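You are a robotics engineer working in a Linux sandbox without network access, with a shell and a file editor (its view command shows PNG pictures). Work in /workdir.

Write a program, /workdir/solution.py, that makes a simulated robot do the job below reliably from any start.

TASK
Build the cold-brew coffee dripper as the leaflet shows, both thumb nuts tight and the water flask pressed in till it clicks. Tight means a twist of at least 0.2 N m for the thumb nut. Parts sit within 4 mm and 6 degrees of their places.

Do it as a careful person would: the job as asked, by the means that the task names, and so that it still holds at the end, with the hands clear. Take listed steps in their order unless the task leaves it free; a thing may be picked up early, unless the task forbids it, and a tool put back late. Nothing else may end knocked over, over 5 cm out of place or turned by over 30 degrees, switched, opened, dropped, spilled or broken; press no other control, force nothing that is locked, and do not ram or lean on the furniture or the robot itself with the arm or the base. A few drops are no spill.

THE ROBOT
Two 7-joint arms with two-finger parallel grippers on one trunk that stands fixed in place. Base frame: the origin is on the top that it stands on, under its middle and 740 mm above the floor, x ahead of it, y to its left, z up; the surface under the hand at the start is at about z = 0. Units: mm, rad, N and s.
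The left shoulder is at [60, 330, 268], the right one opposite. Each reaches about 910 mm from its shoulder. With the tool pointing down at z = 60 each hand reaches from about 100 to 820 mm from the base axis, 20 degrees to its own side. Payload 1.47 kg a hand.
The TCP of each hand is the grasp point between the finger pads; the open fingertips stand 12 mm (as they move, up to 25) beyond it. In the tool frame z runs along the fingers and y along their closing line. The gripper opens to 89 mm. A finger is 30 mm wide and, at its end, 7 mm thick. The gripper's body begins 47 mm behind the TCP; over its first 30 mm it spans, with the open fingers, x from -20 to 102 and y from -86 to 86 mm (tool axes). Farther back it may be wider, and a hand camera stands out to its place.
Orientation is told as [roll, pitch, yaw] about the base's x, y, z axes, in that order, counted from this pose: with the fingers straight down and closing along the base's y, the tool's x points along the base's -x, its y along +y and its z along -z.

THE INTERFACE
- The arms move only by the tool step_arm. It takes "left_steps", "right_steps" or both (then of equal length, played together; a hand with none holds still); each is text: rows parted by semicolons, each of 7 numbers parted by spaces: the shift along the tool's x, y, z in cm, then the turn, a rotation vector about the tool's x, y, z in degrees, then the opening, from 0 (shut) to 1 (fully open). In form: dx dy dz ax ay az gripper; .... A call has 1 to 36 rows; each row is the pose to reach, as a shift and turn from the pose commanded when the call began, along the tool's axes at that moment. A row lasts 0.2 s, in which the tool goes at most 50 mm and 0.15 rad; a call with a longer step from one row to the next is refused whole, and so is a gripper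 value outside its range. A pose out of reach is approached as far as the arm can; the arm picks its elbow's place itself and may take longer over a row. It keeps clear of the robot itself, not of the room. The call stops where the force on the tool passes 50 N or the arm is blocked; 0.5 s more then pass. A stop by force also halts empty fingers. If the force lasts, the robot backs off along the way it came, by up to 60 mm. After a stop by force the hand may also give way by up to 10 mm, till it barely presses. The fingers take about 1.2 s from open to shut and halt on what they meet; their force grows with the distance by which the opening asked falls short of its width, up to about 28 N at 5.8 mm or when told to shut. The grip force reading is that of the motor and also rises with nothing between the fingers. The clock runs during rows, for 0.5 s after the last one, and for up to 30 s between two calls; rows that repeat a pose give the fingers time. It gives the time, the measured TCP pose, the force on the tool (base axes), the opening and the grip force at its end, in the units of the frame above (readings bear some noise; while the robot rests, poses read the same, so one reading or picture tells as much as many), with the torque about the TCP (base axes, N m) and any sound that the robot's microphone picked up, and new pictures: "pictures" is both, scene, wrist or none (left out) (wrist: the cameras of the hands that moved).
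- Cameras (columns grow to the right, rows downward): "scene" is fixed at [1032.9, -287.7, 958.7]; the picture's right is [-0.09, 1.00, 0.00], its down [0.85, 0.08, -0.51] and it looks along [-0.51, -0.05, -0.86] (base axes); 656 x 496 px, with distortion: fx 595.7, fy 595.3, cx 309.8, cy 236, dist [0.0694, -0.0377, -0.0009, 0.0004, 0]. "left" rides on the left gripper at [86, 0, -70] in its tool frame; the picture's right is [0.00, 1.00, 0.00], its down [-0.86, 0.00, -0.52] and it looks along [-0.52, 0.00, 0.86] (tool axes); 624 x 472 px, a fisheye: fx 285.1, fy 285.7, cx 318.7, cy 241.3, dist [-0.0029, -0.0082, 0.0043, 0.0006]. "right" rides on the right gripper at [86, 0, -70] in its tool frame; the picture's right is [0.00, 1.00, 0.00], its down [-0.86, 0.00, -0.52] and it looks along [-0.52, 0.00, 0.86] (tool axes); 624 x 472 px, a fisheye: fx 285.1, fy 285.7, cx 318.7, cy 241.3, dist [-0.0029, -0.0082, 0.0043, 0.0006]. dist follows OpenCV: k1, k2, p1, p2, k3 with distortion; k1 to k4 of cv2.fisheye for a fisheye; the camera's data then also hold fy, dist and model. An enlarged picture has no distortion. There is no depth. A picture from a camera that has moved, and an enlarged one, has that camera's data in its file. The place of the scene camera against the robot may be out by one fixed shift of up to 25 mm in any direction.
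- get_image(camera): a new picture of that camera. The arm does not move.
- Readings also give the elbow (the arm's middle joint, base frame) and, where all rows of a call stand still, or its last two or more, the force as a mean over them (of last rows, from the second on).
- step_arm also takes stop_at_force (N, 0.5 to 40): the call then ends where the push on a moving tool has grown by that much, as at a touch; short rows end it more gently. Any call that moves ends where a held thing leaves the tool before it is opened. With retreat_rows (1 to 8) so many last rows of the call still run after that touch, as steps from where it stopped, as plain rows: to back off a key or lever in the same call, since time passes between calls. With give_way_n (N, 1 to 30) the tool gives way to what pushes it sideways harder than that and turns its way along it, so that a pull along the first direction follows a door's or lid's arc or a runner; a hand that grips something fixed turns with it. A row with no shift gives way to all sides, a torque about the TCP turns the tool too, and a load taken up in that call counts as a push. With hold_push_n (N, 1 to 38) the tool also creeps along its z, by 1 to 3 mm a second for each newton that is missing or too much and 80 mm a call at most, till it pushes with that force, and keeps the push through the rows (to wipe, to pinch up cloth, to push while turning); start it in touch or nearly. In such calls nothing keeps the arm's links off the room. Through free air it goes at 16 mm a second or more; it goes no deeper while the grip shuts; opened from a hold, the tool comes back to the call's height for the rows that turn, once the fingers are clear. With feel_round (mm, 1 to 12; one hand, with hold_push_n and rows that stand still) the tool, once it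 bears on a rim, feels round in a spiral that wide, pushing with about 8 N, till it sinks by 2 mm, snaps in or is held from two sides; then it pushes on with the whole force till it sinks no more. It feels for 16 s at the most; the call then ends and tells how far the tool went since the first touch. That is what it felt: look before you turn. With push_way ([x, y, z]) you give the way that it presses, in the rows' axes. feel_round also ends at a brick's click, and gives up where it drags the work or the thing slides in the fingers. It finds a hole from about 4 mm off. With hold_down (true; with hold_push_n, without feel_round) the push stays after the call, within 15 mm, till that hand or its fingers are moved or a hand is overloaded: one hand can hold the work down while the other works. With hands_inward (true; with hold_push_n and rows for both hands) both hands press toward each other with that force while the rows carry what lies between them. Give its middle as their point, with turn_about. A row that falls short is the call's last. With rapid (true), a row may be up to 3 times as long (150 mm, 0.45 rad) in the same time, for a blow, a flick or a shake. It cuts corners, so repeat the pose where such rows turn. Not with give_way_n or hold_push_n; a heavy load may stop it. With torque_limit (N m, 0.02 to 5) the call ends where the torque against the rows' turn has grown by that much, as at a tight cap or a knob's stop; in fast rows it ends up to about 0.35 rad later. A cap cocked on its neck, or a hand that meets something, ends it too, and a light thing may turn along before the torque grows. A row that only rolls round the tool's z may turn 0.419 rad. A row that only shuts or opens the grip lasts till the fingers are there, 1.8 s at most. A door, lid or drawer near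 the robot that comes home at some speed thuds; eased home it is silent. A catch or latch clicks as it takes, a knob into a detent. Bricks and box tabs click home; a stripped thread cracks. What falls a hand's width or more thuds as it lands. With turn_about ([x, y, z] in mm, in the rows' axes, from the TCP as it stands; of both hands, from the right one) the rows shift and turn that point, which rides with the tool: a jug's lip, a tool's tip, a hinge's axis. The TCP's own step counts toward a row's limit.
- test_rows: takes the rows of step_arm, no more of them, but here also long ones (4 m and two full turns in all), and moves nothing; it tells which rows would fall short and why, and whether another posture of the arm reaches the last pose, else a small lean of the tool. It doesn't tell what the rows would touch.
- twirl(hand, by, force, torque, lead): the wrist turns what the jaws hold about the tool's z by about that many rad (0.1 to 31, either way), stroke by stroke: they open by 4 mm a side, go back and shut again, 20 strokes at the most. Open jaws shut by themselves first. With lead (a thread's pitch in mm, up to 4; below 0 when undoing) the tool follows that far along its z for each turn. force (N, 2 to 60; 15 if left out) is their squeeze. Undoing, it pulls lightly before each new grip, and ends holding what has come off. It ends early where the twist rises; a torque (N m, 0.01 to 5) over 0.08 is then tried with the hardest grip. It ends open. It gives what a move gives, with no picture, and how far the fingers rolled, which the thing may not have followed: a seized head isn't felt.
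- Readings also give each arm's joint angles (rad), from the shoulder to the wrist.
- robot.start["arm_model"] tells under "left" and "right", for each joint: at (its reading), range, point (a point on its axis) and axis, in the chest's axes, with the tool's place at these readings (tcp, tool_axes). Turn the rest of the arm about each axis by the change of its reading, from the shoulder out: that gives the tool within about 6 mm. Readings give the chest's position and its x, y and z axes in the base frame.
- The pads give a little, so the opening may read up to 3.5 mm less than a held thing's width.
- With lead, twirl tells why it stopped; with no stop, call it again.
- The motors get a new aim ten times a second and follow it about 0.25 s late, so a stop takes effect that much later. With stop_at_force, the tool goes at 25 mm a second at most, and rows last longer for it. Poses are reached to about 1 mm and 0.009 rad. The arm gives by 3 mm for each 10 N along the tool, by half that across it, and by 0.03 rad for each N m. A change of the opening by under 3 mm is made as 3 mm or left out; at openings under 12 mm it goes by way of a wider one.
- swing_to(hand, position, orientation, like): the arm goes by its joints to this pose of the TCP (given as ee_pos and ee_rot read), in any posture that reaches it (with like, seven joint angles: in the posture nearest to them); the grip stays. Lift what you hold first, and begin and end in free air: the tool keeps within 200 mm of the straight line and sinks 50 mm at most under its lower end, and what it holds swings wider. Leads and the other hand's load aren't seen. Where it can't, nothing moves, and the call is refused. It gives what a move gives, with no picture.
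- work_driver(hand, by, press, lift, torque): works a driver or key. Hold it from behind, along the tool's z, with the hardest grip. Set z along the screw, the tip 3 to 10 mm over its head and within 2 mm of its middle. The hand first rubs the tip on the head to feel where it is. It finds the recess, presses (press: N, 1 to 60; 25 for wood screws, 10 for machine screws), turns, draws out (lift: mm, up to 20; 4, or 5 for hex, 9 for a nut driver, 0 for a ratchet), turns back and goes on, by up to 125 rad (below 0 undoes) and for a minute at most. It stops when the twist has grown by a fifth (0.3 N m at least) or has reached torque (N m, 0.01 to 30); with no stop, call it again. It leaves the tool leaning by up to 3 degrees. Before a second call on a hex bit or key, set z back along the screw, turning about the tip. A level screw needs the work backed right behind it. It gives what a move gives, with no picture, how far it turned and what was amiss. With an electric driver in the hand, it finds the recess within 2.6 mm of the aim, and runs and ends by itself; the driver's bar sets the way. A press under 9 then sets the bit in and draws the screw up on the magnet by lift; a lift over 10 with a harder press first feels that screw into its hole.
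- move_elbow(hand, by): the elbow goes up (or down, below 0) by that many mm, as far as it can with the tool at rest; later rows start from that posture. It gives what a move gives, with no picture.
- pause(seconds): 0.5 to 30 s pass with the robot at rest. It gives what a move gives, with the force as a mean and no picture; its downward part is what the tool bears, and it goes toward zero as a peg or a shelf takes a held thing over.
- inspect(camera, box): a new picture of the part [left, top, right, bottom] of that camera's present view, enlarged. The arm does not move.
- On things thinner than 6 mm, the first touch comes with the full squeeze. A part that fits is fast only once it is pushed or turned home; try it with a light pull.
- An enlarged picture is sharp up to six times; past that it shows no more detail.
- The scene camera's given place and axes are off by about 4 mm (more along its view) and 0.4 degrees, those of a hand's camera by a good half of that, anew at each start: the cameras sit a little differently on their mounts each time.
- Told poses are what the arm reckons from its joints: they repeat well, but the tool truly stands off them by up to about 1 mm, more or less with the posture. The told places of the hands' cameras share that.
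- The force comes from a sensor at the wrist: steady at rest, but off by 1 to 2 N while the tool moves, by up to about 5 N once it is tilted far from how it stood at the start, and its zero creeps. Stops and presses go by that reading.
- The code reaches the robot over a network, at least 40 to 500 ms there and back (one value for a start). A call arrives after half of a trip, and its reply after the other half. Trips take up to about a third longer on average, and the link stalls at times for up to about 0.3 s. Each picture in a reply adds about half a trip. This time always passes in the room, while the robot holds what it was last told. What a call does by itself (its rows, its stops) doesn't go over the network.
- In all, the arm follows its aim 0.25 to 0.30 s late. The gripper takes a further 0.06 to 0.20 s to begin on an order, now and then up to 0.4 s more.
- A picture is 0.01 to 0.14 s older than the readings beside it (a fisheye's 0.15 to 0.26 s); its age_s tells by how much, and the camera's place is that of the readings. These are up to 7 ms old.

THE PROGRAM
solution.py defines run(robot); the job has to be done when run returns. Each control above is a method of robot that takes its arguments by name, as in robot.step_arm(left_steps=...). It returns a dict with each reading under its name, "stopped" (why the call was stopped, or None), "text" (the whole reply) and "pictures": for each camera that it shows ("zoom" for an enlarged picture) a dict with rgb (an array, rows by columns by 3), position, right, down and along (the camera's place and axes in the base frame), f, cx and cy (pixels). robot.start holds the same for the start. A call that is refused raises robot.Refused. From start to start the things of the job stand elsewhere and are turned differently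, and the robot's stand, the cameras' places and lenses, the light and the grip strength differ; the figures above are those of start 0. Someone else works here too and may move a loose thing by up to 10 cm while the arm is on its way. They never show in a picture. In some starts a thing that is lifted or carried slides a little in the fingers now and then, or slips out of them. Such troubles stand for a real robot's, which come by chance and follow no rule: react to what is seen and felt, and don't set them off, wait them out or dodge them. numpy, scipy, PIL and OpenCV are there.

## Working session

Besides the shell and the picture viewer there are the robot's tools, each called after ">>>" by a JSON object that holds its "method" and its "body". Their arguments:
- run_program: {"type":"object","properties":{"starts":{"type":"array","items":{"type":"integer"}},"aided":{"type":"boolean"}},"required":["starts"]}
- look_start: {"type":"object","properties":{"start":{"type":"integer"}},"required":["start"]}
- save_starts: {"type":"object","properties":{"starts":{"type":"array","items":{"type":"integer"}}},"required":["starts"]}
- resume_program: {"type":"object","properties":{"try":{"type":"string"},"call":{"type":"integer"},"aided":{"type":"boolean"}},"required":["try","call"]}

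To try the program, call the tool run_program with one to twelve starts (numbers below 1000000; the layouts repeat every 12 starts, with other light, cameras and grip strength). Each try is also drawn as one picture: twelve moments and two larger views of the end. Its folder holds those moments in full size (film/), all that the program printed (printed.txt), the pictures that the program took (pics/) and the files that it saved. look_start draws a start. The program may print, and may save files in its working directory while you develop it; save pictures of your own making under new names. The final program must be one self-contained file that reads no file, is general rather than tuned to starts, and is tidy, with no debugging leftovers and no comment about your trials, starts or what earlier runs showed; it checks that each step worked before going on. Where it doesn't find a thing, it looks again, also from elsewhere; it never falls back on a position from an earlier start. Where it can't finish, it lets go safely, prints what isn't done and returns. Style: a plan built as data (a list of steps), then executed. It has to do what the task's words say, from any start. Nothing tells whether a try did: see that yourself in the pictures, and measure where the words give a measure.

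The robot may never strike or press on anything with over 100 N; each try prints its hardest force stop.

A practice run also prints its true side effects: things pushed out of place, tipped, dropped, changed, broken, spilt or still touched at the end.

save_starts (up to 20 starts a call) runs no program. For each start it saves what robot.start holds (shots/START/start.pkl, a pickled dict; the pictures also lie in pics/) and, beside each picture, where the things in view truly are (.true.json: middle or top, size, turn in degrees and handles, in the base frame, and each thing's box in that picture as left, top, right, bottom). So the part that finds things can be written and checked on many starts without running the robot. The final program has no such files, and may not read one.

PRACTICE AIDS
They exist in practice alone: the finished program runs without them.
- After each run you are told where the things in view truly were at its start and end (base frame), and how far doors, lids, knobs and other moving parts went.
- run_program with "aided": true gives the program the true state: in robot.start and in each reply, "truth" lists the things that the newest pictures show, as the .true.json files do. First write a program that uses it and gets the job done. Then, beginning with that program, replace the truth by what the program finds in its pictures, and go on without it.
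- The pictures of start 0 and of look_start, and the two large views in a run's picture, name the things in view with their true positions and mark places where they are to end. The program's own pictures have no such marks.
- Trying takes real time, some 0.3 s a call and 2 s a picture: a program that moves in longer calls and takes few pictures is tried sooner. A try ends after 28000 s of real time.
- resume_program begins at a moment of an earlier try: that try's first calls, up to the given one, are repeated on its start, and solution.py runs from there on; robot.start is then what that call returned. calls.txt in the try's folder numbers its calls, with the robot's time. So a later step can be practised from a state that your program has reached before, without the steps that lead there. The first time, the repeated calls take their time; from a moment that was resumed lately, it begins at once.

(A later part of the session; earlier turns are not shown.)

>>> {"method": "run_program", "body": {"starts": [179,180,181,182,183,184,185,186,187,188,189,190]}}

```text
start 179: the program ran to its end; ended at 1319 s after 667 calls; force stops 0; side effects: none; picture: runs/047_start179/film.png
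truly, at the start (base frame, mm): stepped post middle [438.0, -184.0, 27.0], turned 56.0 degrees; stepped post middle [484.0, -138.0, 27.0], turned 56.0 degrees; small carafe middle [105.0, -212.0, 45.0], turned 21.0 degrees; wide shelf middle [509.0, -396.0, 24.0], turned -135.0 degrees; grounds glass middle [279.0, -110.0, 46.0], turned -125.0 degrees; drip sieve middle [368.0, 11.0, 31.0], turned 165.0 degrees; narrow shelf middle [587.0, -474.0, 24.0], turned -135.0 degrees; drip valve middle [135.0, 67.0, 17.0], turned 49.0 degrees; flask lid middle [79.0, -106.0, 26.0], turned -17.0 degrees; thumb nut middle [693.0, -492.0, 8.0], turned -125.0 degrees; thumb nut middle [619.0, -567.0, 8.0], turned -145.0 degrees; water flask middle [191.0, -309.0, 32.0], turned -149.0 degrees; dripper leaflet middle [349.0, -678.0, 133.0], turned 147.0 degrees; dripper plinth middle [354.0, -269.0, 30.0], turned 135.0 degrees; dripper parts board middle [396.0, -226.0, 20.0], turned 135.0 degrees
truly, at the end (base frame, mm): stepped post middle [301.0, -216.0, 142.0], turned -137.0 degrees; stepped post middle [406.0, -321.0, 142.0], turned -136.0 degrees; small carafe middle [354.0, -269.0, 84.0], turned -5.0 degrees; wide shelf middle [354.0, -268.0, 146.0], turned 135.0 degrees; grounds glass middle [354.0, -269.0, 164.0], turned -154.0 degrees; drip sieve middle [355.0, -268.0, 194.0], turned 135.0 degrees; narrow shelf middle [354.0, -269.0, 246.0], turned -45.0 degrees; drip valve middle [355.0, -269.0, 246.0], turned 117.0 degrees; flask lid middle [355.0, -268.0, 348.0], turned -77.0 degrees; thumb nut middle [301.0, -216.0, 259.0], turned -104.0 degrees; thumb nut middle [406.0, -321.0, 259.0], turned -141.0 degrees; water flask middle [355.0, -269.0, 298.0], turned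 -129.0 degrees; water filter funnel middle [-28.0, -933.0, 339.0], turned -135.0 degrees; filter jug middle [-10.0, -915.0, 235.0], turned -135.0 degrees; dripper leaflet middle [349.0, -678.0, 133.0], turned 147.0 degrees
set in the second nut: the thumb nut slipped out of the fingers
The dripper is built.

start 180: the program ran to its end; ended at 1621 s after 738 calls; force stops 0; side effects: none; picture: runs/047_start180/film.png
truly, at the start (base frame, mm): stepped post middle [438.0, -184.0, 27.0], turned 51.0 degrees; stepped post middle [484.0, -138.0, 27.0], turned 51.0 degrees; small carafe middle [196.0, -309.0, 44.0], turned 161.0 degrees; wide shelf middle [509.0, -396.0, 24.0], turned -135.0 degrees; grounds glass middle [225.0, -95.0, 46.0], turned 175.0 degrees; drip sieve middle [378.0, 0.0, 31.0], turned -56.0 degrees; narrow shelf middle [587.0, -474.0, 24.0], turned -135.0 degrees; drip valve middle [170.0, -218.0, 34.0], turned -98.0 degrees; flask lid middle [77.0, -112.0, 26.0], turned 15.0 degrees; thumb nut middle [709.0, -375.0, 19.0], turned -100.0 degrees; thumb nut middle [697.0, -249.0, 8.0], turned 62.0 degrees; water flask middle [200.0, 70.0, 40.0], turned -165.0 degrees; dripper leaflet middle [377.0, -683.0, 133.0], turned 137.0 degrees; dripper plinth middle [354.0, -269.0, 30.0], turned 135.0 degrees; dripper parts board middle [396.0, -226.0, 20.0], turned 135.0 degrees
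truly, at the end (base frame, mm): stepped post middle [301.0, -216.0, 142.0], turned -137.0 degrees; stepped post middle [407.0, -322.0, 142.0], turned -137.0 degrees; small carafe middle [355.0, -268.0, 84.0], turned -123.0 degrees; wide shelf middle [354.0, -269.0, 146.0], turned 135.0 degrees; grounds glass middle [354.0, -268.0, 164.0], turned 128.0 degrees; drip sieve middle [355.0, -267.0, 194.0], turned -82.0 degrees; narrow shelf middle [353.0, -268.0, 246.0], turned -44.0 degrees; drip valve middle [353.0, -268.0, 246.0], turned -113.0 degrees; flask lid middle [353.0, -268.0, 348.0], turned -75.0 degrees; thumb nut middle [407.0, -322.0, 259.0], turned -96.0 degrees; thumb nut middle [301.0, -216.0, 259.0], turned 67.0 degrees; water flask middle [353.0, -268.0, 298.0], turned 5.0 degrees; filter jug middle [-10.0, -915.0, 235.0], turned -135.0 degrees; dripper leaflet middle [377.0, -683.0, 133.0], turned 137.0 degrees
set in the wide shelf: the wide shelf doesn't go in
The dripper is built.

start 181: the program ran to its end; ended at 1200 s after 631 calls; force stops 0; side effects: none; picture: runs/047_start181/film.png
truly, at the start (base frame, mm): stepped post middle [438.0, -184.0, 27.0], turned 51.0 degrees; stepped post middle [484.0, -138.0, 27.0], turned 51.0 degrees; small carafe middle [127.0, -230.0, 45.0], turned -125.0 degrees; wide shelf middle [509.0, -396.0, 24.0], turned -135.0 degrees; grounds glass middle [262.0, -85.0, 46.0], turned 135.0 degrees; drip sieve middle [185.0, -153.0, 31.0], turned -174.0 degrees; narrow shelf middle [587.0, -474.0, 24.0], turned -135.0 degrees; drip valve middle [246.0, 11.0, 34.0], turned -59.0 degrees; flask lid middle [113.0, -85.0, 26.0], turned 135.0 degrees; thumb nut middle [450.0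, -20.0, 8.0], turned 45.0 degrees; thumb nut middle [629.0, -232.0, 19.0], turned 2.0 degrees; water flask middle [328.0, -30.0, 40.0], turned 175.0 degrees; dripper leaflet middle [402.0, -713.0, 133.0], turned 140.0 degrees; dripper parts board middle [396.0, -226.0, 20.0], turned 135.0 degrees; dripper plinth middle [354.0, -269.0, 30.0], turned 135.0 degrees
truly, at the end (base frame, mm): stepped post middle [301.0, -216.0, 142.0], turned -137.0 degrees; stepped post middle [407.0, -322.0, 142.0], turned -138.0 degrees; small carafe middle [354.0, -268.0, 84.0], turned -162.0 degrees; wide shelf middle [354.0, -269.0, 146.0], turned 135.0 degrees; grounds glass middle [354.0, -269.0, 164.0], turned 108.0 degrees; drip sieve middle [356.0, -268.0, 194.0], turned -144.0 degrees; narrow shelf middle [355.0, -268.0, 246.0], turned -45.0 degrees; drip valve middle [355.0, -268.0, 246.0], turned -100.0 degrees; flask lid middle [354.0, -268.0, 348.0], turned 75.0 degrees; thumb nut middle [407.0, -321.0, 259.0], turned 33.0 degrees; thumb nut middle [301.0, -216.0, 259.0], turned -8.0 degrees; water flask middle [355.0, -268.0, 298.0], turned 24.0 degrees; water filter funnel middle [-28.0, -933.0, 339.0], turned -135.0 degrees; filter jug middle [-10.0, -915.0, 235.0], turned -135.0 degrees; dripper leaflet middle [402.0, -713.0, 133.0], turned 140.0 degrees
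The dripper is built.

start 182: the program ran to its end; ended at 1182 s after 614 calls; force stops 0; side effects: none; picture: runs/047_start182/film.png
truly, at the start (base frame, mm): stepped post middle [438.0, -184.0, 27.0], turned 52.0 degrees; stepped post middle [484.0, -138.0, 27.0], turned 52.0 degrees; small carafe middle [83.0, -130.0, 50.0], turned 120.0 degrees; wide shelf middle [509.0, -396.0, 24.0], turned -135.0 degrees; grounds glass middle [203.0, 93.0, 46.0], turned 11.0 degrees; drip sieve middle [456.0, -25.0, 27.0], turned -176.0 degrees; narrow shelf middle [587.0, -474.0, 24.0], turned -135.0 degrees; drip valve middle [356.0, 86.0, 17.0], turned 23.0 degrees; flask lid middle [149.0, -45.0, 26.0], turned 82.0 degrees; thumb nut middle [371.0, -424.0, 19.0], turned -159.0 degrees; thumb nut middle [718.0, -283.0, 8.0], turned -159.0 degrees; water flask middle [178.0, -292.0, 32.0], turned -112.0 degrees; dripper leaflet middle [388.0, -686.0, 133.0], turned 137.0 degrees; dripper parts board middle [396.0, -226.0, 20.0], turned 135.0 degrees; dripper plinth middle [354.0, -269.0, 30.0], turned 135.0 degrees
truly, at the end (base frame, mm): stepped post middle [301.0, -216.0, 142.0], turned -137.0 degrees; stepped post middle [407.0, -322.0, 142.0], turned -138.0 degrees; small carafe middle [354.0, -269.0, 84.0], turned 150.0 degrees; wide shelf middle [354.0, -269.0, 146.0], turned 135.0 degrees; grounds glass middle [354.0, -269.0, 164.0], turned -64.0 degrees; drip sieve middle [356.0, -268.0, 194.0], turned 156.0 degrees; narrow shelf middle [355.0, -268.0, 246.0], turned -45.0 degrees; drip valve middle [354.0, -269.0, 246.0], turned -171.0 degrees; flask lid middle [354.0, -269.0, 348.0], turned 37.0 degrees; thumb nut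 middle [407.0, -321.0, 259.0], turned -156.0 degrees; thumb nut middle [301.0, -216.0, 259.0], turned -155.0 degrees; water flask middle [354.0, -269.0, 298.0], turned -15.0 degrees; water filter funnel middle [-28.0, -933.0, 339.0], turned -135.0 degrees; filter jug middle [-10.0, -915.0, 235.0], turned -135.0 degrees; dripper leaflet middle [388.0, -686.0, 133.0], turned 137.0 degrees
The dripper is built.

start 183: the program ran to its end; ended at 1261 s after 631 calls; force stops 0; side effects: none; picture: runs/047_start183/film.png
truly, at the start (base frame, mm): stepped post middle [438.0, -184.0, 27.0], turned 53.0 degrees; stepped post middle [484.0, -138.0, 27.0], turned 53.0 degrees; small carafe middle [165.0, -144.0, 50.0], turned -52.0 degrees; wide shelf middle [509.0, -396.0, 24.0], turned -135.0 degrees; grounds glass middle [334.0, -28.0, 46.0], turned 79.0 degrees; drip sieve middle [403.0, 32.0, 26.0], turned 128.0 degrees; narrow shelf middle [587.0, -474.0, 24.0], turned -135.0 degrees; drip valve middle [91.0, -181.0, 23.0], turned -117.0 degrees; flask lid middle [185.0, 123.0, 20.0], turned -166.0 degrees; thumb nut middle [704.0, -268.0, 8.0], turned 178.0 degrees; thumb nut middle [516.0, -89.0, 11.0], turned 130.0 degrees; water flask middle [208.0, -67.0, 40.0], turned 134.0 degrees; dripper leaflet middle [376.0, -657.0, 133.0], turned 135.0 degrees; dripper plinth middle [354.0, -269.0, 30.0], turned 135.0 degrees; dripper parts board middle [396.0, -226.0, 20.0], turned 135.0 degrees
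truly, at the end (base frame, mm): stepped post middle [301.0, -216.0, 142.0], turned -137.0 degrees; stepped post middle [407.0, -322.0, 142.0], turned -137.0 degrees; small carafe middle [355.0, -268.0, 84.0], turned -94.0 degrees; wide shelf middle [354.0, -268.0, 146.0], turned 135.0 degrees; grounds glass middle [354.0, -268.0, 164.0], turned 20.0 degrees; drip sieve middle [355.0, -266.0, 194.0], turned 98.0 degrees; narrow shelf middle [354.0, -268.0, 246.0], turned -45.0 degrees; drip valve middle [354.0, -268.0, 246.0], turned -87.0 degrees; flask lid middle [354.0, -267.0, 348.0], turned 131.0 degrees; thumb nut middle [301.0, -216.0, 259.0], turned 169.0 degrees; thumb nut middle [407.0, -322.0, 259.0], turned 106.0 degrees; water flask middle [354.0, -268.0, 298.0], turned 82.0 degrees; filter jug middle [-10.0, -915.0, 235.0], turned -135.0 degrees; dripper leaflet middle [376.0, -657.0, 133.0], turned 135.0 degrees
The dripper is built.

start 184: the program ran to its end; ended at 1200 s after 619 calls; force stops 0; side effects: none; picture: runs/047_start184/film.png
truly, at the start (base frame, mm): stepped post middle [438.0, -184.0, 27.0], turned 57.0 degrees; stepped post middle [484.0, -138.0, 27.0], turned 57.0 degrees; small carafe middle [116.0, -227.0, 44.0], turned -127.0 degrees; wide shelf middle [509.0, -396.0, 24.0], turned -135.0 degrees; grounds glass middle [274.0, -109.0, 46.0], turned -136.0 degrees; drip sieve middle [368.0, 2.0, 31.0], turned -92.0 degrees; narrow shelf middle [587.0, -474.0, 24.0], turned -135.0 degrees; drip valve middle [177.0, 117.0, 23.0], turned 128.0 degrees; flask lid middle [113.0, -85.0, 26.0], turned 135.0 degrees; thumb nut middle [708.0, -371.0, 19.0], turned -97.0 degrees; thumb nut middle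 [714.0, -457.0, 8.0], turned 50.0 degrees; water flask middle [197.0, -146.0, 40.0], turned -146.0 degrees; dripper leaflet middle [404.0, -712.0, 133.0], turned 123.0 degrees; dripper parts board middle [396.0, -226.0, 20.0], turned 135.0 degrees; dripper plinth middle [354.0, -269.0, 30.0], turned 135.0 degrees
truly, at the end (base frame, mm): stepped post middle [407.0, -322.0, 142.0], turned -138.0 degrees; stepped post middle [301.0, -216.0, 142.0], turned -137.0 degrees; small carafe middle [354.0, -268.0, 84.0], turned -157.0 degrees; wide shelf middle [354.0, -269.0, 146.0], turned 135.0 degrees; grounds glass middle [354.0, -269.0, 164.0], turned -151.0 degrees; drip sieve middle [356.0, -268.0, 194.0], turned -122.0 degrees; narrow shelf middle [353.0, -268.0, 246.0], turned -44.0 degrees; drip valve middle [353.0, -269.0, 246.0], turned -22.0 degrees; flask lid middle [354.0, -268.0, 348.0], turned 75.0 degrees; thumb nut middle [407.0, -322.0, 259.0], turned -83.0 degrees; thumb nut middle [301.0, -216.0, 259.0], turned 72.0 degrees; water flask middle [353.0, -269.0, 298.0], turned 68.0 degrees; filter jug middle [-10.0, -915.0, 235.0], turned -135.0 degrees; dripper leaflet middle [404.0, -712.0, 133.0], turned 123.0 degrees
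The dripper is built.

start 185: the program ran to its end; ended at 1724 s after 699 calls; force stops 0; side effects: none; picture: runs/047_start185/film.png
truly, at the start (base frame, mm): stepped post middle [438.0, -184.0, 27.0], turned 48.0 degrees; stepped post middle [484.0, -138.0, 27.0], turned 48.0 degrees; small carafe middle [190.0, -343.0, 28.0], turned -36.0 degrees; wide shelf middle [509.0, -396.0, 24.0], turned -135.0 degrees; grounds glass middle [284.0, -90.0, 46.0], turned 23.0 degrees; drip sieve middle [160.0, 96.0, 25.0], turned -120.0 degrees; narrow shelf middle [587.0, -474.0, 24.0], turned -135.0 degrees; drip valve middle [204.0, 48.0, 28.0], turned 110.0 degrees; flask lid middle [88.0, -186.0, 21.0], turned -43.0 degrees; thumb nut middle [474.0, -68.0, 19.0], turned 70.0 degrees; thumb nut middle [343.0, -407.0, 19.0], turned -152.0 degrees; water flask middle [134.0, 13.0, 40.0], turned 144.0 degrees; dripper leaflet middle [355.0, -697.0, 133.0], turned 121.0 degrees; dripper parts board middle [396.0, -226.0, 20.0], turned 135.0 degrees; dripper plinth middle [354.0, -269.0, 30.0], turned 135.0 degrees
truly, at the end (base frame, mm): stepped post middle [301.0, -216.0, 142.0], turned -137.0 degrees; stepped post middle [407.0, -322.0, 142.0], turned -138.0 degrees; small carafe middle [353.0, -269.0, 84.0], turned 6.0 degrees; wide shelf middle [354.0, -269.0, 146.0], turned 135.0 degrees; grounds glass middle [355.0, -269.0, 164.0], turned -22.0 degrees; drip sieve middle [356.0, -269.0, 194.0], turned -45.0 degrees; narrow shelf middle [354.0, -269.0, 246.0], turned -44.0 degrees; drip valve middle [354.0, -268.0, 246.0], turned -154.0 degrees; flask lid middle [354.0, -268.0, 348.0], turned 1.0 degrees; thumb nut middle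 [407.0, -322.0, 259.0], turned 31.0 degrees; thumb nut middle [301.0, -216.0, 259.0], turned -134.0 degrees; water flask middle [354.0, -268.0, 298.0], turned 109.0 degrees; filter jug middle [-10.0, -915.0, 235.0], turned -135.0 degrees; dripper leaflet middle [355.0, -697.0, 133.0], turned 121.0 degrees
The dripper is built.

start 186: the program ran to its end; ended at 1487 s after 692 calls; force stops 0; side effects: none; picture: runs/047_start186/film.png
truly, at the start (base frame, mm): stepped post middle [438.0, -184.0, 27.0], turned 48.0 degrees; stepped post middle [484.0, -138.0, 27.0], turned 48.0 degrees; small carafe middle [365.0, -20.0, 50.0], turned 44.0 degrees; wide shelf middle [509.0, -396.0, 24.0], turned -135.0 degrees; grounds glass middle [246.0, -96.0, 46.0], turned -102.0 degrees; drip sieve middle [211.0, 93.0, 31.0], turned -66.0 degrees; narrow shelf middle [587.0, -474.0, 24.0], turned -135.0 degrees; drip valve middle [120.0, -72.0, 34.0], turned -10.0 degrees; flask lid middle [71.0, -160.0, 22.0], turned -39.0 degrees; thumb nut middle [646.0, -245.0, 19.0], turned -39.0 degrees; thumb nut middle [712.0, -287.0, 12.0], turned 155.0 degrees; water flask middle [167.0, -241.0, 40.0], turned -116.0 degrees; dripper leaflet middle [440.0, -704.0, 133.0], turned 137.0 degrees; dripper plinth middle [354.0, -269.0, 30.0], turned 135.0 degrees; dripper parts board middle [396.0, -226.0, 20.0], turned 135.0 degrees
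truly, at the end (base frame, mm): stepped post middle [301.0, -216.0, 142.0], turned -137.0 degrees; stepped post middle [407.0, -322.0, 142.0], turned -137.0 degrees; small carafe middle [354.0, -269.0, 84.0], turned 104.0 degrees; wide shelf middle [354.0, -269.0, 146.0], turned 135.0 degrees; grounds glass middle [355.0, -269.0, 164.0], turned -132.0 degrees; drip sieve middle [356.0, -268.0, 194.0], turned -126.0 degrees; narrow shelf middle [354.0, -269.0, 246.0], turned -45.0 degrees; drip valve middle [355.0, -269.0, 246.0], turned -70.0 degrees; flask lid middle [354.0, -270.0, 348.0], turned 36.0 degrees; thumb nut middle [301.0, -216.0, 259.0], turned -50.0 degrees; thumb nut middle [407.0, -322.0, 259.0], turned -65.0 degrees; water flask middle [355.0, -269.0, 298.0], turned 124.0 degrees; water filter funnel middle [-28.0, -933.0, 339.0], turned -135.0 degrees; filter jug middle [-10.0, -915.0, 235.0], turned -135.0 degrees
set in the flask: the right arm finds no way
The dripper is built.

start 187: the program ran to its end; ended at 1422 s after 667 calls; force stops 0; side effects: none; picture: runs/047_start187/film.png
truly, at the start (base frame, mm): stepped post middle [438.0, -184.0, 27.0], turned 50.0 degrees; stepped post middle [484.0, -138.0, 27.0], turned 50.0 degrees; small carafe middle [208.0, -191.0, 50.0], turned 4.0 degrees; wide shelf middle [509.0, -396.0, 24.0], turned -135.0 degrees; grounds glass middle [262.0, -49.0, 46.0], turned 153.0 degrees; drip sieve middle [126.0, -122.0, 31.0], turned -61.0 degrees; narrow shelf middle [587.0, -474.0, 24.0], turned -135.0 degrees; drip valve middle [173.0, 101.0, 23.0], turned -108.0 degrees; flask lid middle [98.0, -206.0, 17.0], turned 50.0 degrees; thumb nut middle [586.0, -156.0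, 8.0], turned -168.0 degrees; thumb nut middle [627.0, -201.0, 11.0], turned 152.0 degrees; water flask middle [123.0, 7.0, 40.0], turned -89.0 degrees; dripper leaflet middle [392.0, -665.0, 133.0], turned 136.0 degrees; dripper parts board middle [396.0, -226.0, 20.0], turned 135.0 degrees; dripper plinth middle [354.0, -269.0, 30.0], turned 135.0 degrees
truly, at the end (base frame, mm): stepped post middle [300.0, -216.0, 142.0], turned -137.0 degrees; stepped post middle [407.0, -322.0, 142.0], turned -138.0 degrees; small carafe middle [354.0, -268.0, 84.0], turned -41.0 degrees; wide shelf middle [354.0, -269.0, 146.0], turned 135.0 degrees; grounds glass middle [354.0, -269.0, 164.0], turned 108.0 degrees; drip sieve middle [355.0, -268.0, 194.0], turned -46.0 degrees; narrow shelf middle [354.0, -269.0, 246.0], turned -44.0 degrees; drip valve middle [354.0, -269.0, 246.0], turned -78.0 degrees; flask lid middle [353.0, -269.0, 348.0], turned 95.0 degrees; thumb nut middle [407.0, -322.0, 259.0], turned -163.0 degrees; thumb nut middle [300.0, -215.0, 259.0], turned 141.0 degrees; water flask middle [354.0, -269.0, 298.0], turned 133.0 degrees; water filter funnel middle [-28.0, -933.0, 339.0], turned -135.0 degrees; filter jug middle [-10.0, -915.0, 235.0], turned -135.0 degrees; dripper leaflet middle [392.0, -665.0, 133.0], turned 136.0 degrees
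set in the flask: the flask has moved
The dripper is built.

start 188: the program ran to its end; ended at 1416 s after 652 calls; force stops 0; side effects: none; picture: runs/047_start188/film.png
truly, at the start (base frame, mm): stepped post middle [438.0, -184.0, 27.0], turned 53.0 degrees; stepped post middle [484.0, -138.0, 27.0], turned 53.0 degrees; small carafe middle [178.0, -286.0, 45.0], turned -22.0 degrees; wide shelf middle [509.0, -396.0, 24.0], turned -135.0 degrees; grounds glass middle [234.0, -169.0, 46.0], turned 165.0 degrees; drip sieve middle [130.0, 48.0, 27.0], turned 14.0 degrees; narrow shelf middle [587.0, -474.0, 24.0], turned -135.0 degrees; drip valve middle [83.0, -175.0, 23.0], turned 176.0 degrees; flask lid middle [212.0, 96.0, 26.0], turned 147.0 degrees; thumb nut middle [507.0, -81.0, 11.0], turned 122.0 degrees; thumb nut middle [767.0, -332.0, 8.0], turned 25.0 degrees; water flask middle [250.0, 9.0, 40.0], turned -169.0 degrees; dripper leaflet middle [368.0, -650.0, 133.0], turned 144.0 degrees; dripper parts board middle [396.0, -226.0, 20.0], turned 135.0 degrees; dripper plinth middle [354.0, -269.0, 30.0], turned 135.0 degrees
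truly, at the end (base frame, mm): stepped post middle [301.0, -216.0, 142.0], turned -137.0 degrees; stepped post middle [407.0, -322.0, 142.0], turned -137.0 degrees; small carafe middle [354.0, -268.0, 84.0], turned 54.0 degrees; wide shelf middle [354.0, -268.0, 146.0], turned 135.0 degrees; grounds glass middle [354.0, -268.0, 164.0], turned 151.0 degrees; drip sieve middle [355.0, -267.0, 194.0], turned 56.0 degrees; narrow shelf middle [354.0, -268.0, 246.0], turned -44.0 degrees; drip valve middle [353.0, -268.0, 246.0], turned 161.0 degrees; flask lid middle [353.0, -268.0, 348.0], turned 87.0 degrees; thumb nut middle [301.0, -216.0, 259.0], turned 96.0 degrees; thumb nut middle [407.0, -322.0, 259.0], turned 77.0 degrees; water flask middle [353.0, -268.0, 298.0], turned 63.0 degrees; water filter funnel middle [-28.0, -933.0, 339.0], turned -135.0 degrees; filter jug middle [-10.0, -915.0, 235.0], turned -135.0 degrees; dripper leaflet middle [368.0, -650.0, 133.0], turned 144.0 degrees
The dripper is built.

start 189: the program ran to its end; ended at 1827 s after 865 calls; force stops 0; side effects: none; picture: runs/047_start189/film.png
truly, at the start (base frame, mm): stepped post middle [438.0, -184.0, 27.0], turned 55.0 degrees; stepped post middle [484.0, -138.0, 27.0], turned 55.0 degrees; small carafe middle [137.0, -255.0, 42.0], turned -99.0 degrees; wide shelf middle [509.0, -396.0, 24.0], turned -135.0 degrees; grounds glass middle [157.0, 156.0, 28.0], turned 46.0 degrees; drip sieve middle [340.0, 29.0, 31.0], turned 12.0 degrees; narrow shelf middle [587.0, -474.0, 24.0], turned -135.0 degrees; drip valve middle [255.0, 9.0, 34.0], turned -139.0 degrees; flask lid middle [78.0, -183.0, 20.0], turned -169.0 degrees; thumb nut middle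 [774.0, -427.0, 8.0], turned 11.0 degrees; thumb nut middle [607.0, -149.0, 8.0], turned 83.0 degrees; water flask middle [306.0, -76.0, 40.0], turned -53.0 degrees; dripper parts board middle [396.0, -226.0, 20.0], turned 135.0 degrees; dripper plinth middle [354.0, -269.0, 30.0], turned 135.0 degrees
truly, at the end (base frame, mm): stepped post middle [300.0, -216.0, 142.0], turned -137.0 degrees; stepped post middle [407.0, -322.0, 142.0], turned -138.0 degrees; small carafe middle [354.0, -268.0, 84.0], turned -98.0 degrees; wide shelf middle [354.0, -269.0, 146.0], turned 135.0 degrees; grounds glass middle [354.0, -269.0, 164.0], turned -133.0 degrees; drip sieve middle [354.0, -269.0, 194.0], turned -32.0 degrees; narrow shelf middle [353.0, -268.0, 246.0], turned -45.0 degrees; drip valve middle [354.0, -269.0, 246.0], turned 111.0 degrees; flask lid middle [354.0, -268.0, 348.0], turned -154.0 degrees; thumb nut middle [407.0, -322.0, 259.0], turned -21.0 degrees; thumb nut middle [301.0, -216.0, 259.0], turned -169.0 degrees; water flask middle [354.0, -268.0, 298.0], turned 95.0 degrees; dripper leaflet middle [348.0, -666.0, 133.0], turned 140.0 degrees; filter jug middle [-10.0, -915.0, 235.0], turned -135.0 degrees
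set in the valve: the valve isn't where it was
set in the valve: the valve isn't where it was
The dripper is built.

start 190: the program ran to its end; ended at 1512 s after 709 calls; force stops 0; side effects: none; picture: runs/047_start190/film.png
truly, at the start (base frame, mm): stepped post middle [438.0, -184.0, 27.0], turned 58.0 degrees; stepped post middle [484.0, -138.0, 27.0], turned 58.0 degrees; small carafe middle [210.0, -170.0, 50.0], turned -126.0 degrees; wide shelf middle [509.0, -396.0, 24.0], turned -135.0 degrees; grounds glass middle [331.0, 0.0, 46.0], turned -36.0 degrees; drip sieve middle [172.0, 92.0, 27.0], turned -72.0 degrees; narrow shelf middle [587.0, -474.0, 24.0], turned -135.0 degrees; drip valve middle [330.0, 96.0, 23.0], turned -34.0 degrees; flask lid middle [162.0, -252.0, 22.0], turned 40.0 degrees; thumb nut middle [673.0, -348.0, 19.0], turned -8.0 degrees; thumb nut middle [722.0, -411.0, 19.0], turned 24.0 degrees; water flask middle [117.0, -101.0, 40.0], turned 134.0 degrees; dripper plinth middle [354.0, -269.0, 30.0], turned 135.0 degrees; dripper leaflet middle [343.0, -680.0, 133.0], turned 135.0 degrees; dripper parts board middle [396.0, -226.0, 20.0], turned 135.0 degrees
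truly, at the end (base frame, mm): stepped post middle [407.0, -322.0, 142.0], turned -138.0 degrees; stepped post middle [301.0, -216.0, 142.0], turned -138.0 degrees; small carafe middle [354.0, -268.0, 84.0], turned -162.0 degrees; wide shelf middle [354.0, -269.0, 146.0], turned 135.0 degrees; grounds glass middle [354.0, -269.0, 164.0], turned -96.0 degrees; drip sieve middle [355.0, -269.0, 194.0], turned 20.0 degrees; narrow shelf middle [354.0, -269.0, 246.0], turned -45.0 degrees; drip valve middle [355.0, -268.0, 246.0], turned 44.0 degrees; flask lid middle [355.0, -269.0, 348.0], turned 89.0 degrees; thumb nut middle [407.0, -322.0, 259.0], turned -19.0 degrees; thumb nut middle [301.0, -216.0, 259.0], turned 28.0 degrees; water flask middle [355.0, -268.0, 298.0], turned 121.0 degrees; water filter funnel middle [-28.0, -933.0, 339.0], turned -135.0 degrees; dripper leaflet middle [343.0, -680.0, 133.0], turned 135.0 degrees; filter jug middle [-10.0, -915.0, 235.0], turned -135.0 degrees
set in the first nut: the thumb nut isn't where it was
set in the lid: the lid slipped out of the fingers
The dripper is built.
```

```bash
cd /workdir; cmp solution.py dev/solution_044.py && echo "solution.py = dev build"; for s in $(seq 179 190); do f=runs/047_start$s/log.txt; echo "$s torque:$(grep -c 'torque asked' $f) heard:$(grep -o -i -E 'snap|click|thud|crack' $f | sort | uniq -c | tr -s ' \n' ' ') contact:$(grep -c -i -E 'leant|hardest press|blocked' $f) refused:$(grep -c REFUSED $f) noway:$(grep -c NOWAY $f) posture:$(grep -c POSTURE $f)"; done; grep -h -i -E "leant|hardest press|blocked" runs/047_start*/log.txt | cut -c1-400 | head; grep -n -E "SETBACK|TIPPED" runs/047_start{180,186,189}/log.txt | cut -c1-200
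```

```text
solution.py = dev build
179 torque:3 heard: 1 snap  contact:0 refused:0 noway:0 posture:0
180 torque:3 heard: 1 snap  contact:0 refused:0 noway:0 posture:0
181 torque:3 heard: 1 snap  contact:0 refused:0 noway:0 posture:0
182 torque:3 heard: 1 snap  contact:0 refused:0 noway:0 posture:0
183 torque:3 heard: 1 snap  contact:0 refused:0 noway:0 posture:0
184 torque:3 heard: 1 snap  contact:0 refused:0 noway:0 posture:0
185 torque:3 heard: 1 snap  contact:0 refused:0 noway:0 posture:0
186 torque:3 heard: 1 snap  contact:0 refused:4 noway:3 posture:0
187 torque:3 heard: 1 snap  contact:0 refused:0 noway:0 posture:0
188 torque:3 heard: 1 snap  contact:0 refused:0 noway:0 posture:1
189 torque:3 heard: 1 snap  contact:0 refused:1 noway:0 posture:0
190 torque:3 heard: 1 snap 1 thud  contact:0 refused:0 noway:0 posture:0
runs/047_start180/log.txt:269:   TIPPED
runs/047_start180/log.txt:294:   TIPPED
runs/047_start180/log.txt:296:SETBACK the wide shelf doesn't go in 
runs/047_start180/log.txt:344:   TIPPED
runs/047_start186/log.txt:602:SETBACK the right arm finds no way 
runs/047_start189/log.txt:644:SETBACK the valve isn't where it was 
runs/047_start189/log.txt:686:SETBACK the valve isn't where it was 
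```

```bash
cd /workdir; cp dev/final_046.py solution.py; cmp solution.py runs/046_start167/solution.py && echo "solution.py = final build tried in 046"
sed -n 248,352p runs/047_start180/log.txt | cut -c1-170
```

```text
solution.py = final build tried in 046
  fit#51 track_held wide shelf | 0.93 p7 [-5.5  0.1 -4.4] [ 0.3  0.5 -1.1]
  fit#52 track_dripper plinth | 0.70 p3 [ 0.9  0.6 -0. ] [0.1 0.3 0.1]
   [286] t549 swing_to r {} -> [355.6, -275.0, 332.3] F[0.2, 0.3, -0.5] g73.7  
   [287] t550 step_arm r {'right_steps': 3} -> [316.6, -313.7, 332.1] F[0.3, 0.3, 0.0] g73.7  
  fit#53 track_held wide shelf | 0.93 p0.3 [-0.  -0.1 -0. ] [ 0.1  0.  -0.1]
  fit#54 track_dripper plinth | 0.61 p1.2 [-0.4  0.1 -0.3] [-0.  -0.1  0. ]
   miss [ 38.68  39.12 -31.  ] h 170.00 turn 0.29
   [290] t558 step_arm r {'right_steps': 13, 'stop_at_force': 5} -> [354.9, -274.1, 301.1] F[0.4, 0.3, -0.2] g73.7  
  fit#55 track_held wide shelf | 0.92 p0.3 [-0. -0. -0.] [0. 0. 0.]
  fit#56 track_dripper plinth | 0.61 p0.5 [-0.2 -0.  -0.2] [-0.  -0.  -0.1]
   miss [ -0.1   -0.1  -33.99] h 138.99 turn 0.32
   [293] t562 step_arm r {'right_steps': 7, 'stop_at_force': 5} -> [355.2, -274.7, 267.0] F[0.6, 0.2, -0.2] g73.7  
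  fit#57 track_held wide shelf | 0.90 p0.3 [-0.1  0.   0.1] [ 0.1  0.  -0. ]
  fit#58 track_dripper plinth | 0.65 p0.2 [ 0.2 -0.1  0.1] [-0. -0.  0.]
   miss [-0.28  0.13 -2.09] h 105.09 turn 0.36
   [296] t565 step_arm r {'right_steps': 1, 'stop_at_force': 5} -> [355.5, -274.9, 264.8] F[0.6, 0.1, -0.2] g73.7  
   [297] t568 step_arm r {'right_steps': 36, 'stop_at_force': 5} -> [354.6, -274.5, 255.8] F[0.5, 0.5, -0.3] g73.7 stopped in row 11 (right hand): the force on the tool c
   stop at 93.59 [ 0.5  0.5 -0.3]
   [298] t573 step_arm r {'right_steps': 2, 'hold_push_n': 10, 'feel_round': 3} -> [356.6, -272.7, 249.0] F[-0.1, 0.8, 1.2] g73.7 stopped in row 2 (right hand): it sank a
   [299] t574 step_arm r {'right_steps': 34, 'stop_at_force': 5} -> [356.8, -272.2, 248.9] F[0.2, 0.7, 1.4] g73.7 stopped in row 4 (right hand): the force on the tool cha
  fit#59 track_held wide shelf | 0.87 p7 [-0.6  0.1  6.4] [ 0.8 -5.5 -0. ]
   TIPPED
   [302] t580 step_arm r {'right_steps': 13, 'stop_at_force': 25} -> [356.0, -273.1, 309.1] F[0.4, 0.2, -0.3] g73.7  
   [303] t581 swing_to r {} -> [355.4, -276.5, 324.5] F[0.5, 0.3, -0.4] g73.7  
   [304] t582 step_arm r {'right_steps': 3} -> [316.5, -315.3, 324.7] F[0.4, 0.3, -0.3] g73.7  
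  fit#60 track_held wide shelf | 0.91 p0.3 [ 0.1 -0.1 -0. ] [-0.1 -0.1  0. ]
  fit#61 track_dripper plinth | 0.60 p1.2 [-0.3 -0.   0.2] [ 0.  -0.   0.1]
   miss [ 39.12  39.24 -30.18] h 169.18 turn 0.26
   [307] t590 step_arm r {'right_steps': 13, 'stop_at_force': 5} -> [356.3, -275.8, 294.5] F[0.5, 0.3, -0.3] g73.7  
  fit#62 track_held wide shelf | 0.90 p0.3 [-0. -0. -0.] [0.1 0.  0. ]
  fit#63 track_dripper plinth | 0.54 p0.5 [ 0.1 -0.2  0. ] [ 0. -0. -0.]
   miss [ -0.65  -0.41 -34.15] h 139.15 turn 0.19
   [310] t594 step_arm r {'right_steps': 7, 'stop_at_force': 5} -> [355.0, -276.2, 260.6] F[0.5, 0.0, -0.4] g73.7  
  fit#64 track_held wide shelf | 0.89 p0.3 [ 0.  -0.   0.1] [-0.1 -0.  -0. ]
  fit#65 track_dripper plinth | 0.58 p0.2 [-0.1 -0.1  0.1] [ 0.  0. -0.]
   miss [ 0.29 -0.09 -2.54] h 105.54 turn 0.24
   [313] t598 step_arm r {'right_steps': 1, 'stop_at_force': 5} -> [355.6, -276.1, 258.6] F[0.6, 0.3, -0.2] g73.7  
   [314] t600 step_arm r {'right_steps': 36, 'stop_at_force': 5} -> [355.9, -276.3, 255.9] F[0.3, 0.4, 0.6] g73.7 stopped in row 8 (right hand): the force on the tool cha
   stop at 100.45 [0.3 0.4 0.6]
   [315] t617 step_arm r {'right_steps': 2, 'hold_push_n': 10, 'feel_round': 3} -> [354.6, -274.2, 256.1] F[0.3, -0.1, 7.1] g73.7  ['the right tool went since the first t
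   [316] t619 step_arm r {'right_steps': 36, 'stop_at_force': 5} -> [354.4, -274.0, 256.1] F[0.4, 0.0, 1.0] g73.7 stopped in row 5 (right hand): the force on the tool cha
  fit#66 track_held wide shelf | 0.89 p0.3 [ 0.  -0.   0.1] [ 0.   0.1 -0. ]
   stop at 100.76 [0.5 0.  0.4]
   [319] t627 step_arm r {'right_steps': 2, 'hold_push_n': 10, 'feel_round': 3} -> [355.2, -274.9, 241.4] F[1.2, -0.6, 1.6] g73.3 stopped in row 2 (right hand): it sank a
   [320] t628 step_arm r {'right_steps': 34, 'stop_at_force': 5} -> [355.5, -274.8, 241.0] F[0.8, -0.2, -0.6] g73.3 stopped in row 4 (right hand): the force on the tool c
  fit#67 track_held wide shelf | 0.87 p3 [1.3 0.  6.2] [-1.8  3.2  0. ]
   TIPPED
   [323] t634 step_arm r {'right_steps': 13, 'stop_at_force': 25} -> [355.2, -274.4, 303.5] F[0.5, 0.2, -0.1] g73.3  
SETBACK the wide shelf doesn't go in 
===== set in the wide shelf
   [324] t634 step_arm r {'right_steps': 1} -> [355.2, -274.4, 303.4] F[0.6, 0.1, -0.2] g73.3  
   [325] t636 swing_to r {} -> [391.2, -143.6, 272.8] F[0.3, 0.0, -0.1] g73.3  
   [326] t638 swing_to r {} -> [290.1, -27.2, 100.3] F[0.6, 0.1, 0.0] g73.3  
  fit#68 track_held wide shelf | 0.92 p0.3 [-0.   0.1 -0.1] [-0.1  0.1 -0.1]
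   [329] t643 step_arm r {'right_steps': 8, 'stop_at_force': 5} -> [289.6, -27.8, 39.4] F[0.1, -1.2, 2.5] g73.3  
   [330] t645 step_arm r {'right_steps': 16, 'stop_at_force': 5} -> [289.8, -27.5, 35.9] F[0.2, -0.1, 1.1] g73.3 stopped in row 7 (right hand): the force on the tool chan
   [331] t647 step_arm r {'right_steps': 1} -> [289.9, -27.4, 35.9] F[0.4, 0.2, 0.3] g88.9  
   [332] t650 step_arm r {'right_steps': 6, 'stop_at_force': 8} -> [289.5, -27.6, 95.8] F[0.3, 0.1, 0.3] g88.9  
  fit#69 track wide shelf | 0.88 p7 [-0.8 -1.2 -0.6] [ 17.3 -11.   -0.5]
   [335] t654 step_arm r {'right_steps': 3, 'stop_at_force': 20} -> [289.6, -28.0, 126.2] F[0.4, 0.1, 0.2] g88.9  
   [336] t656 swing_to r {} -> [339.3, -67.4, 257.2] F[0.5, 0.1, 0.4] g88.9  
   [337] t659 swing_to r {} -> [319.9, -118.7, 243.5] F[0.2, 0.1, 0.5] g88.9  
   [340] t665 swing_to r {} -> [220.9, 25.3, 297.7] F[0.3, 0.4, 0.3] g88.9  
   [341] t666 swing_to r {} -> [220.7, -21.4, 205.1] F[0.6, -0.8, 0.6] g88.9  
  fit#70 examine wide shelf | 0.92 p3 [ 0.3 -0.5  0.6] [ 0.2  0.1 -0. ]
   [344] t672 swing_to r {} -> [270.6, -51.1, 129.2] F[0.1, 0.0, 0.2] g88.9  
  fit#71 track wide shelf | 0.93 p1.2 [-0.2  0.8  0.1] [ 0.2 -0.4 -0.1]
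   [347] t677 step_arm r {'right_steps': 6, 'stop_at_force': 6} -> [279.6, -36.5, 76.9] F[0.4, -0.3, 0.2] g88.9  
  fit#72 track wide shelf | 0.93 p1.2 [-0.6  0.2  0.1] [ 0.1 -0.1 -0. ]
   [350] t682 step_arm r {'right_steps': 9, 'stop_at_force': 6} -> [285.9, -26.8, 43.5] F[0.2, -0.2, 0.0] g88.9  
   [351] t684 step_arm r {'right_steps': 1} -> [286.0, -26.9, 43.7] F[0.4, 0.4, 0.6] g73.3  
   [352] t687 step_arm r {'right_steps': 5, 'stop_at_force': 15} -> [286.4, -27.3, 94.4] F[0.4, 0.0, -0.1] g73.3  
  fit#73 track_held wide shelf | 0.93 p0.3 [ 0.5 -0.4  0.1] [-0.7 -0.5  0.2]
   [355] t691 swing_to r {} -> [353.6, -270.1, 328.1] F[0.4, 0.0, 0.0] g73.3  
   [356] t692 step_arm r {'right_steps': 3} -> [314.7, -309.0, 327.7] F[0.6, 0.1, -0.1] g73.3  
  fit#74 track_held wide shelf | 0.93 p0.3 [ 0.   0.2 -0.2] [ 0.  -0.   0.1]
  fit#75 track_dripper plinth | 0.65 p1.2 [ 0.  -0.1 -0.1] [ 0.  -0.1  0. ]
   miss [ 39.21  39.6  -30.63] h 169.63 turn 0.34
   [359] t700 step_arm r {'right_steps': 13, 'stop_at_force': 5} -> [354.7, -269.1, 297.3] F[0.4, 0.0, 0.0] g73.3  
  fit#76 track_held wide shelf | 0.93 p0.3 [-0. -0. -0.] [0. 0. 0.]
  fit#77 track_dripper plinth | 0.70 p0.5 [-0.  -0.1 -0. ] [ 0.  -0.  -0.1]
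   miss [ -0.44  -0.17 -34.26] h 139.26 turn 0.22
   [362] t704 step_arm r {'right_steps': 7, 'stop_at_force': 5} -> [353.9, -269.2, 263.4] F[0.3, 0.1, -0.2] g73.3  
  fit#78 track_held wide shelf | 0.91 p0.3 [-0. -0.  0.] [0.1 0.  0. ]
  fit#79 track_dripper plinth | 0.76 p0.2 [-0.  -0.1  0. ] [-0.  0. -0.]
   miss [ 0.27 -0.43 -2.56] h 105.56 turn 0.20
   [365] t707 step_arm r {'right_steps': 1, 'stop_at_force': 5} -> [353.9, -269.9, 260.5] F[0.6, 0.0, -0.1] g73.3  
   [366] t710 step_arm r {'right_steps': 36, 'stop_at_force': 5} -> [355.0, -269.5, 258.8] F[0.6, 0.2, 0.7] g73.3 stopped in row 7 (right hand): the force on the tool cha
   stop at 100.66 [0.6 0.2 0.7]
   [367] t727 step_arm r {'right_steps': 2, 'hold_push_n': 10, 'feel_round': 3} -> [353.1, -266.9, 258.7] F[0.5, -0.4, 8.3] g73.3  ['the right tool went since the first t
   [368] t729 step_arm r {'right_steps': 36, 'stop_at_force': 5} -> [353.3, -267.7, 258.5] F[0.5, 0.0, 0.1] g73.3 stopped in row 6 (right hand): the force on the tool cha
  fit#80 track_held wide shelf | 0.91 p0.3 [ 0.  -0.   0.1] [ 0.   0.  -0.1]
   stop at 100.53 [0.5 0.1 0.3]
   [371] t736 step_arm r {'right_steps': 2, 'hold_push_n': 10, 'feel_round': 3} -> [354.1, -268.5, 244.6] F[0.9, -0.9, 2.2] g73.3 stopped in row 2 (right hand): it sank a
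   [372] t738 step_arm r {'right_steps': 34, 'stop_at_force': 5} -> [354.8, -268.5, 244.1] F[0.8, -0.7, 0.7] g73.3 stopped in row 4 (right hand): the force on the tool ch
  fit#81 track_held wide shelf | 0.91 p7 [ 1.1 -0.3  5.7] [-0.8  6.4 -0.8]
   TIPPED
   [375] t743 step_arm r {'right_steps': 13, 'stop_at_force': 25} -> [354.0, -267.5, 305.9] F[0.4, -0.2, -0.5] g73.3  
   [376] t744 swing_to r {} -> [354.7, -267.7, 322.5] F[0.4, -0.1, -0.5] g73.3  
   [377] t746 step_arm r {'right_steps': 3} -> [314.8, -306.5, 321.8] F[0.5, -0.1, -0.1] g73.3  
  fit#82 track_held wide shelf | 0.92 p0.3 [0.  0.1 0.1] [ 0.1 -0.8 -0. ]
  fit#83 track_dripper plinth | 0.76 p1.2 [ 0.1  0.3 -0.1] [0.1 0.1 0. ]
   miss [ 39.26  39.02 -30.97] h 169.97 turn 0.69
   [380] t753 step_arm r {'right_steps': 13, 'stop_at_force': 5} -> [354.4, -267.5, 291.1] F[0.3, -0.2, 0.1] g73.3  
  fit#84 track_held wide shelf | 0.92 p0.3 [-0. -0.  0.] [0. 0. 0.]
```

```bash
cd /workdir; sed -n 585,612p runs/047_start186/log.txt | cut -c1-230; echo ......; sed -n 636,700p runs/047_start189/log.txt | grep -v "swing_to" | cut -c1-170
```

```text
   [601] t1294 step_arm r {'right_steps': 1} -> [355.1, -269.0, 279.0] F[-0.1, 0.3, 0.5] g67.5  
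   [602] t1297 step_arm r {'right_steps': 7, 'stop_at_force': 8} -> [354.1, -269.3, 339.3] F[-0.4, 0.4, 0.4] g67.5  
  fit#139 track_dripper plinth | 0.94 p1.2 [ 0.2 -0.3 -0.1] [-0.   0.  -0.1]
  fit#140 track valve | 0.94 p1.2 [-0.  -0.9  0.4] [-0.8 -0.4  0. ]
   seated? [ 0.53 -1.26  0.57] 0.62
===== set in the flask
   [605] t1301 step_arm r {'right_steps': 1} -> [354.1, -269.4, 339.1] F[-0.4, 0.4, 0.5] g84.5  
   [606] t1304 swing_to r {} -> [306.6, -484.8, 369.8] F[-0.3, 0.4, 0.4] g84.5  
   [607] t1306 swing_to r {} -> [129.8, -600.5, 400.1] F[-0.1, 0.4, 0.3] g84.5  
REFUSED Refused: it found no way there; nothing moved [-1.3  -0.63 -0.01  2.1  -0.01  1.67  0.27] [-1.26 -0.57  0.75  2.81  0.54  1.59 -1.84]
   [608] t1308 swing_to r {} -> [236.6, -474.1, 246.9] F[-0.2, 0.2, 0.5] g84.5  
REFUSED Refused: it found no way there; nothing moved [-1.21 -0.58  0.32  2.46  0.24  1.62 -0.75] [-1.26 -0.57  0.75  2.81  0.54  1.59 -1.84]
   [609] t1310 swing_to r {} -> [279.8, -407.7, 251.5] F[-0.3, 0.2, 0.4] g84.5  
REFUSED Refused: it found no way there; nothing moved [-1.16 -0.55  0.48  2.4   0.37  1.71 -1.26] [-1.26 -0.57  0.75  2.81  0.54  1.59 -1.84]
   [610] t1312 swing_to r {} -> [291.8, -422.3, 281.1] F[-0.4, 0.5, 0.4] g84.5  
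REFUSED Refused: it found no way there; nothing moved [-1.1  -0.72  0.44  2.41  0.35  1.63 -1.23] [-1.26 -0.57  0.75  2.81  0.54  1.59 -1.84]
NOWAY ([-1.1 , -0.72,  0.44,  2.41,  0.35,  1.63, -1.23]) ([-1.26, -0.57,  0.75,  2.81,  0.54,  1.59, -1.84])
SETBACK the right arm finds no way 
===== set in the flask
   [611] t1319 swing_to r {} -> [441.9, -543.0, 522.6] F[0.0, -0.1, 0.7] g84.5  
   [612] t1322 swing_to r {} -> [186.2, -292.5, 318.4] F[0.4, 0.1, 0.2] g84.5  
   [613] t1323 swing_to r {} -> [204.4, -318.0, 191.6] F[-0.1, 0.1, 0.6] g84.5  
  fit#141 track flask | 0.79 p1.2 [ 2.8 -2.6 -0.9] [-0.3  0.2  0.1]
   [616] t1331 step_arm r {'right_steps': 13, 'stop_at_force': 6} -> [182.5, -263.4, 83.0] F[-0.2, 0.2, 0.3] g84.5  
  fit#142 track flask | 0.83 p1.2 [0.2 0.1 0.6] [ 0.1 -0.1 -0. ]
   [619] t1335 step_arm r {'right_steps': 9, 'stop_at_force': 6} -> [175.2, -247.1, 52.9] F[-0.1, 0.2, 0.4] g84.5  
   [620] t1338 step_arm r {'right_steps': 1} -> [175.0, -247.0, 53.3] F[0.0, 0.2, 0.4] g57.5  
   [621] t1340 step_arm r {'right_steps': 5, 'stop_at_force': 15} -> [174.7, -247.6, 102.5] F[0.0, 0.4, -0.4] g57.5  
......
   seated? [ 0.2  -0.64  0.89] 0.77
===== set in the valve
   [670] t1458 step_arm r {'right_steps': 1} -> [300.7, -215.5, 343.0] F[-0.5, 0.9, -0.5] g67.3  
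  fit#146 track valve | 0.89 p1.2 [0.3 0.8 0.8] [0.5 0.  0. ]
   [675] t1464 step_arm r {'right_steps': 3, 'stop_at_force': 6} -> [255.2, 8.9, 104.3] F[-0.5, 1.0, -0.4] g67.3  
  fit#147 track valve | 0.16 p7 [-10.5   1.6  -0.5] [2.8 1.3 1.3]
SETBACK the valve isn't where it was 
===== set in the valve
   [678] t1468 step_arm r {'right_steps': 3, 'stop_at_force': 20} -> [255.4, 8.7, 134.9] F[-0.5, 0.5, -0.6] g67.3  
   [679] t1470 step_arm r {'right_steps': 1} -> [255.4, 8.7, 134.7] F[-0.4, 0.7, -0.5] g88.7  
  fit#148 examine valve | 0.15 p3 [2.4 2.1 0.5] [-3.9 -5.3 -0.1]
   alikes [ 0.14 -0.35 -0.02]
  fit#149 examine valve | 0.38 p3 [ 0.8  0.4 -1.5] [-0. -0.  0.]
gather valve ((1.08), ([346., -10.,  33.]))
  fit#150 examine valve | 0.80 p3 [-0.4  0.1  0.2] [-0.9 -1.6 -0. ]
   alikes [ 0.8  -1.14  0.03]
  fit#151 examine valve | 0.81 p3 [ 0.2  0.1 -0.2] [ 0.  -0.2 -0. ]
RELAY
   [704] t1544 step_arm r {'right_steps': 1} -> [318.0, -5.9, 157.7] F[-0.6, 0.6, -0.5] g58.0  
  fit#152 track valve | 0.68 p1.2 [0.7 0.1 1.8] [-0.   1.2  0. ]
   [708] t1549 step_arm r {'right_steps': 3, 'stop_at_force': 6} -> [379.1, -18.0, 69.6] F[-0.1, 0.7, -0.4] g58.0  
  fit#153 track valve | 0.68 p1.2 [ 0.2 -0.   0.8] [-0.  -0.1 -0. ]
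   [711] t1553 step_arm r {'right_steps': 9, 'stop_at_force': 6} -> [354.6, -12.0, 46.4] F[0.1, 1.1, -0.5] g58.0  
   [712] t1556 step_arm r {'right_steps': 1} -> [354.8, -12.0, 46.6] F[0.2, 0.7, -0.2] g41.9  
   [713] t1558 step_arm r {'right_steps': 5, 'stop_at_force': 15} -> [354.3, -12.4, 96.0] F[-0.2, 0.9, -2.0] g41.9  
  fit#154 track_held valve | 0.90 p0.3 [ 0.2 -0.  -0.3] [-0.2 -0.4  0. ]
  fit#155 track_held valve | 0.86 p0.3 [-0.3  0.1 -0.1] [ 0.  -0.1  0. ]
   [722] t1570 step_arm r {'right_steps': 6, 'stop_at_force': 5} -> [486.8, -152.9, 49.9] F[-0.4, 0.9, -1.3] g41.9  
   [723] t1573 step_arm r {'right_steps': 15, 'stop_at_force': 5} -> [487.3, -152.5, 40.8] F[-0.9, 0.4, 0.2] g41.9 stopped in row 14 (right hand): the force on the tool c
   [724] t1575 step_arm r {'right_steps': 1} -> [487.2, -152.5, 40.7] F[-0.6, 0.7, 0.0] g67.3  
   [725] t1578 step_arm r {'right_steps': 6, 'stop_at_force': 8} -> [487.4, -110.4, 83.6] F[-0.6, 0.5, -0.4] g67.3  
  fit#156 track valve | 0.50 p1.2 [-0.8 -0.1  0.6] [-2.   0.   1.9]
  fit#157 track valve | 0.39 p3 [ 3.7  8.6 -0.4] [-5.2 -0.2 -5.8]
SETBACK the valve isn't where it was 
===== set in the valve
   [732] t1595 step_arm r {'right_steps': 4, 'stop_at_force': 20} -> [507.1, -204.6, 146.5] F[-0.3, 0.5, -0.2] g67.3  
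   [733] t1596 step_arm r {'right_steps': 1} -> [507.2, -204.6, 146.4] F[-0.3, 0.6, -0.2] g88.7  
  fit#158 examine valve | 0.42 p3 [-0.4 -0.5  1.1] [ 7.9  0.1 -3.6]
   alikes [ 0.42  0.09 -0.  ]
  fit#159 examine valve | 0.79 p3 [-0.1 -0.   0.3] [ 0.2 -0.  -0.1]
   [740] t1620 step_arm r {'right_steps': 1} -> [463.2, -147.3, 157.7] F[-0.5, 0.2, -0.2] g67.9  
  fit#160 track valve | 0.71 p1.2 [ 0.4  0.3 -0.4] [ 0.9  0.  -0. ]
   [744] t1626 step_arm r {'right_steps': 3, 'stop_at_force': 6} -> [495.1, -188.1, 88.8] F[-0.5, 0.9, 0.3] g67.9  
  fit#161 track valve | 0.68 p3 [-0.1 -1.  -0. ] [-2.5 -0.   0.8]
   [747] t1630 step_arm r {'right_steps': 9, 'stop_at_force': 6} -> [488.9, -182.6, 55.2] F[-0.4, 0.7, 0.1] g67.9  
```

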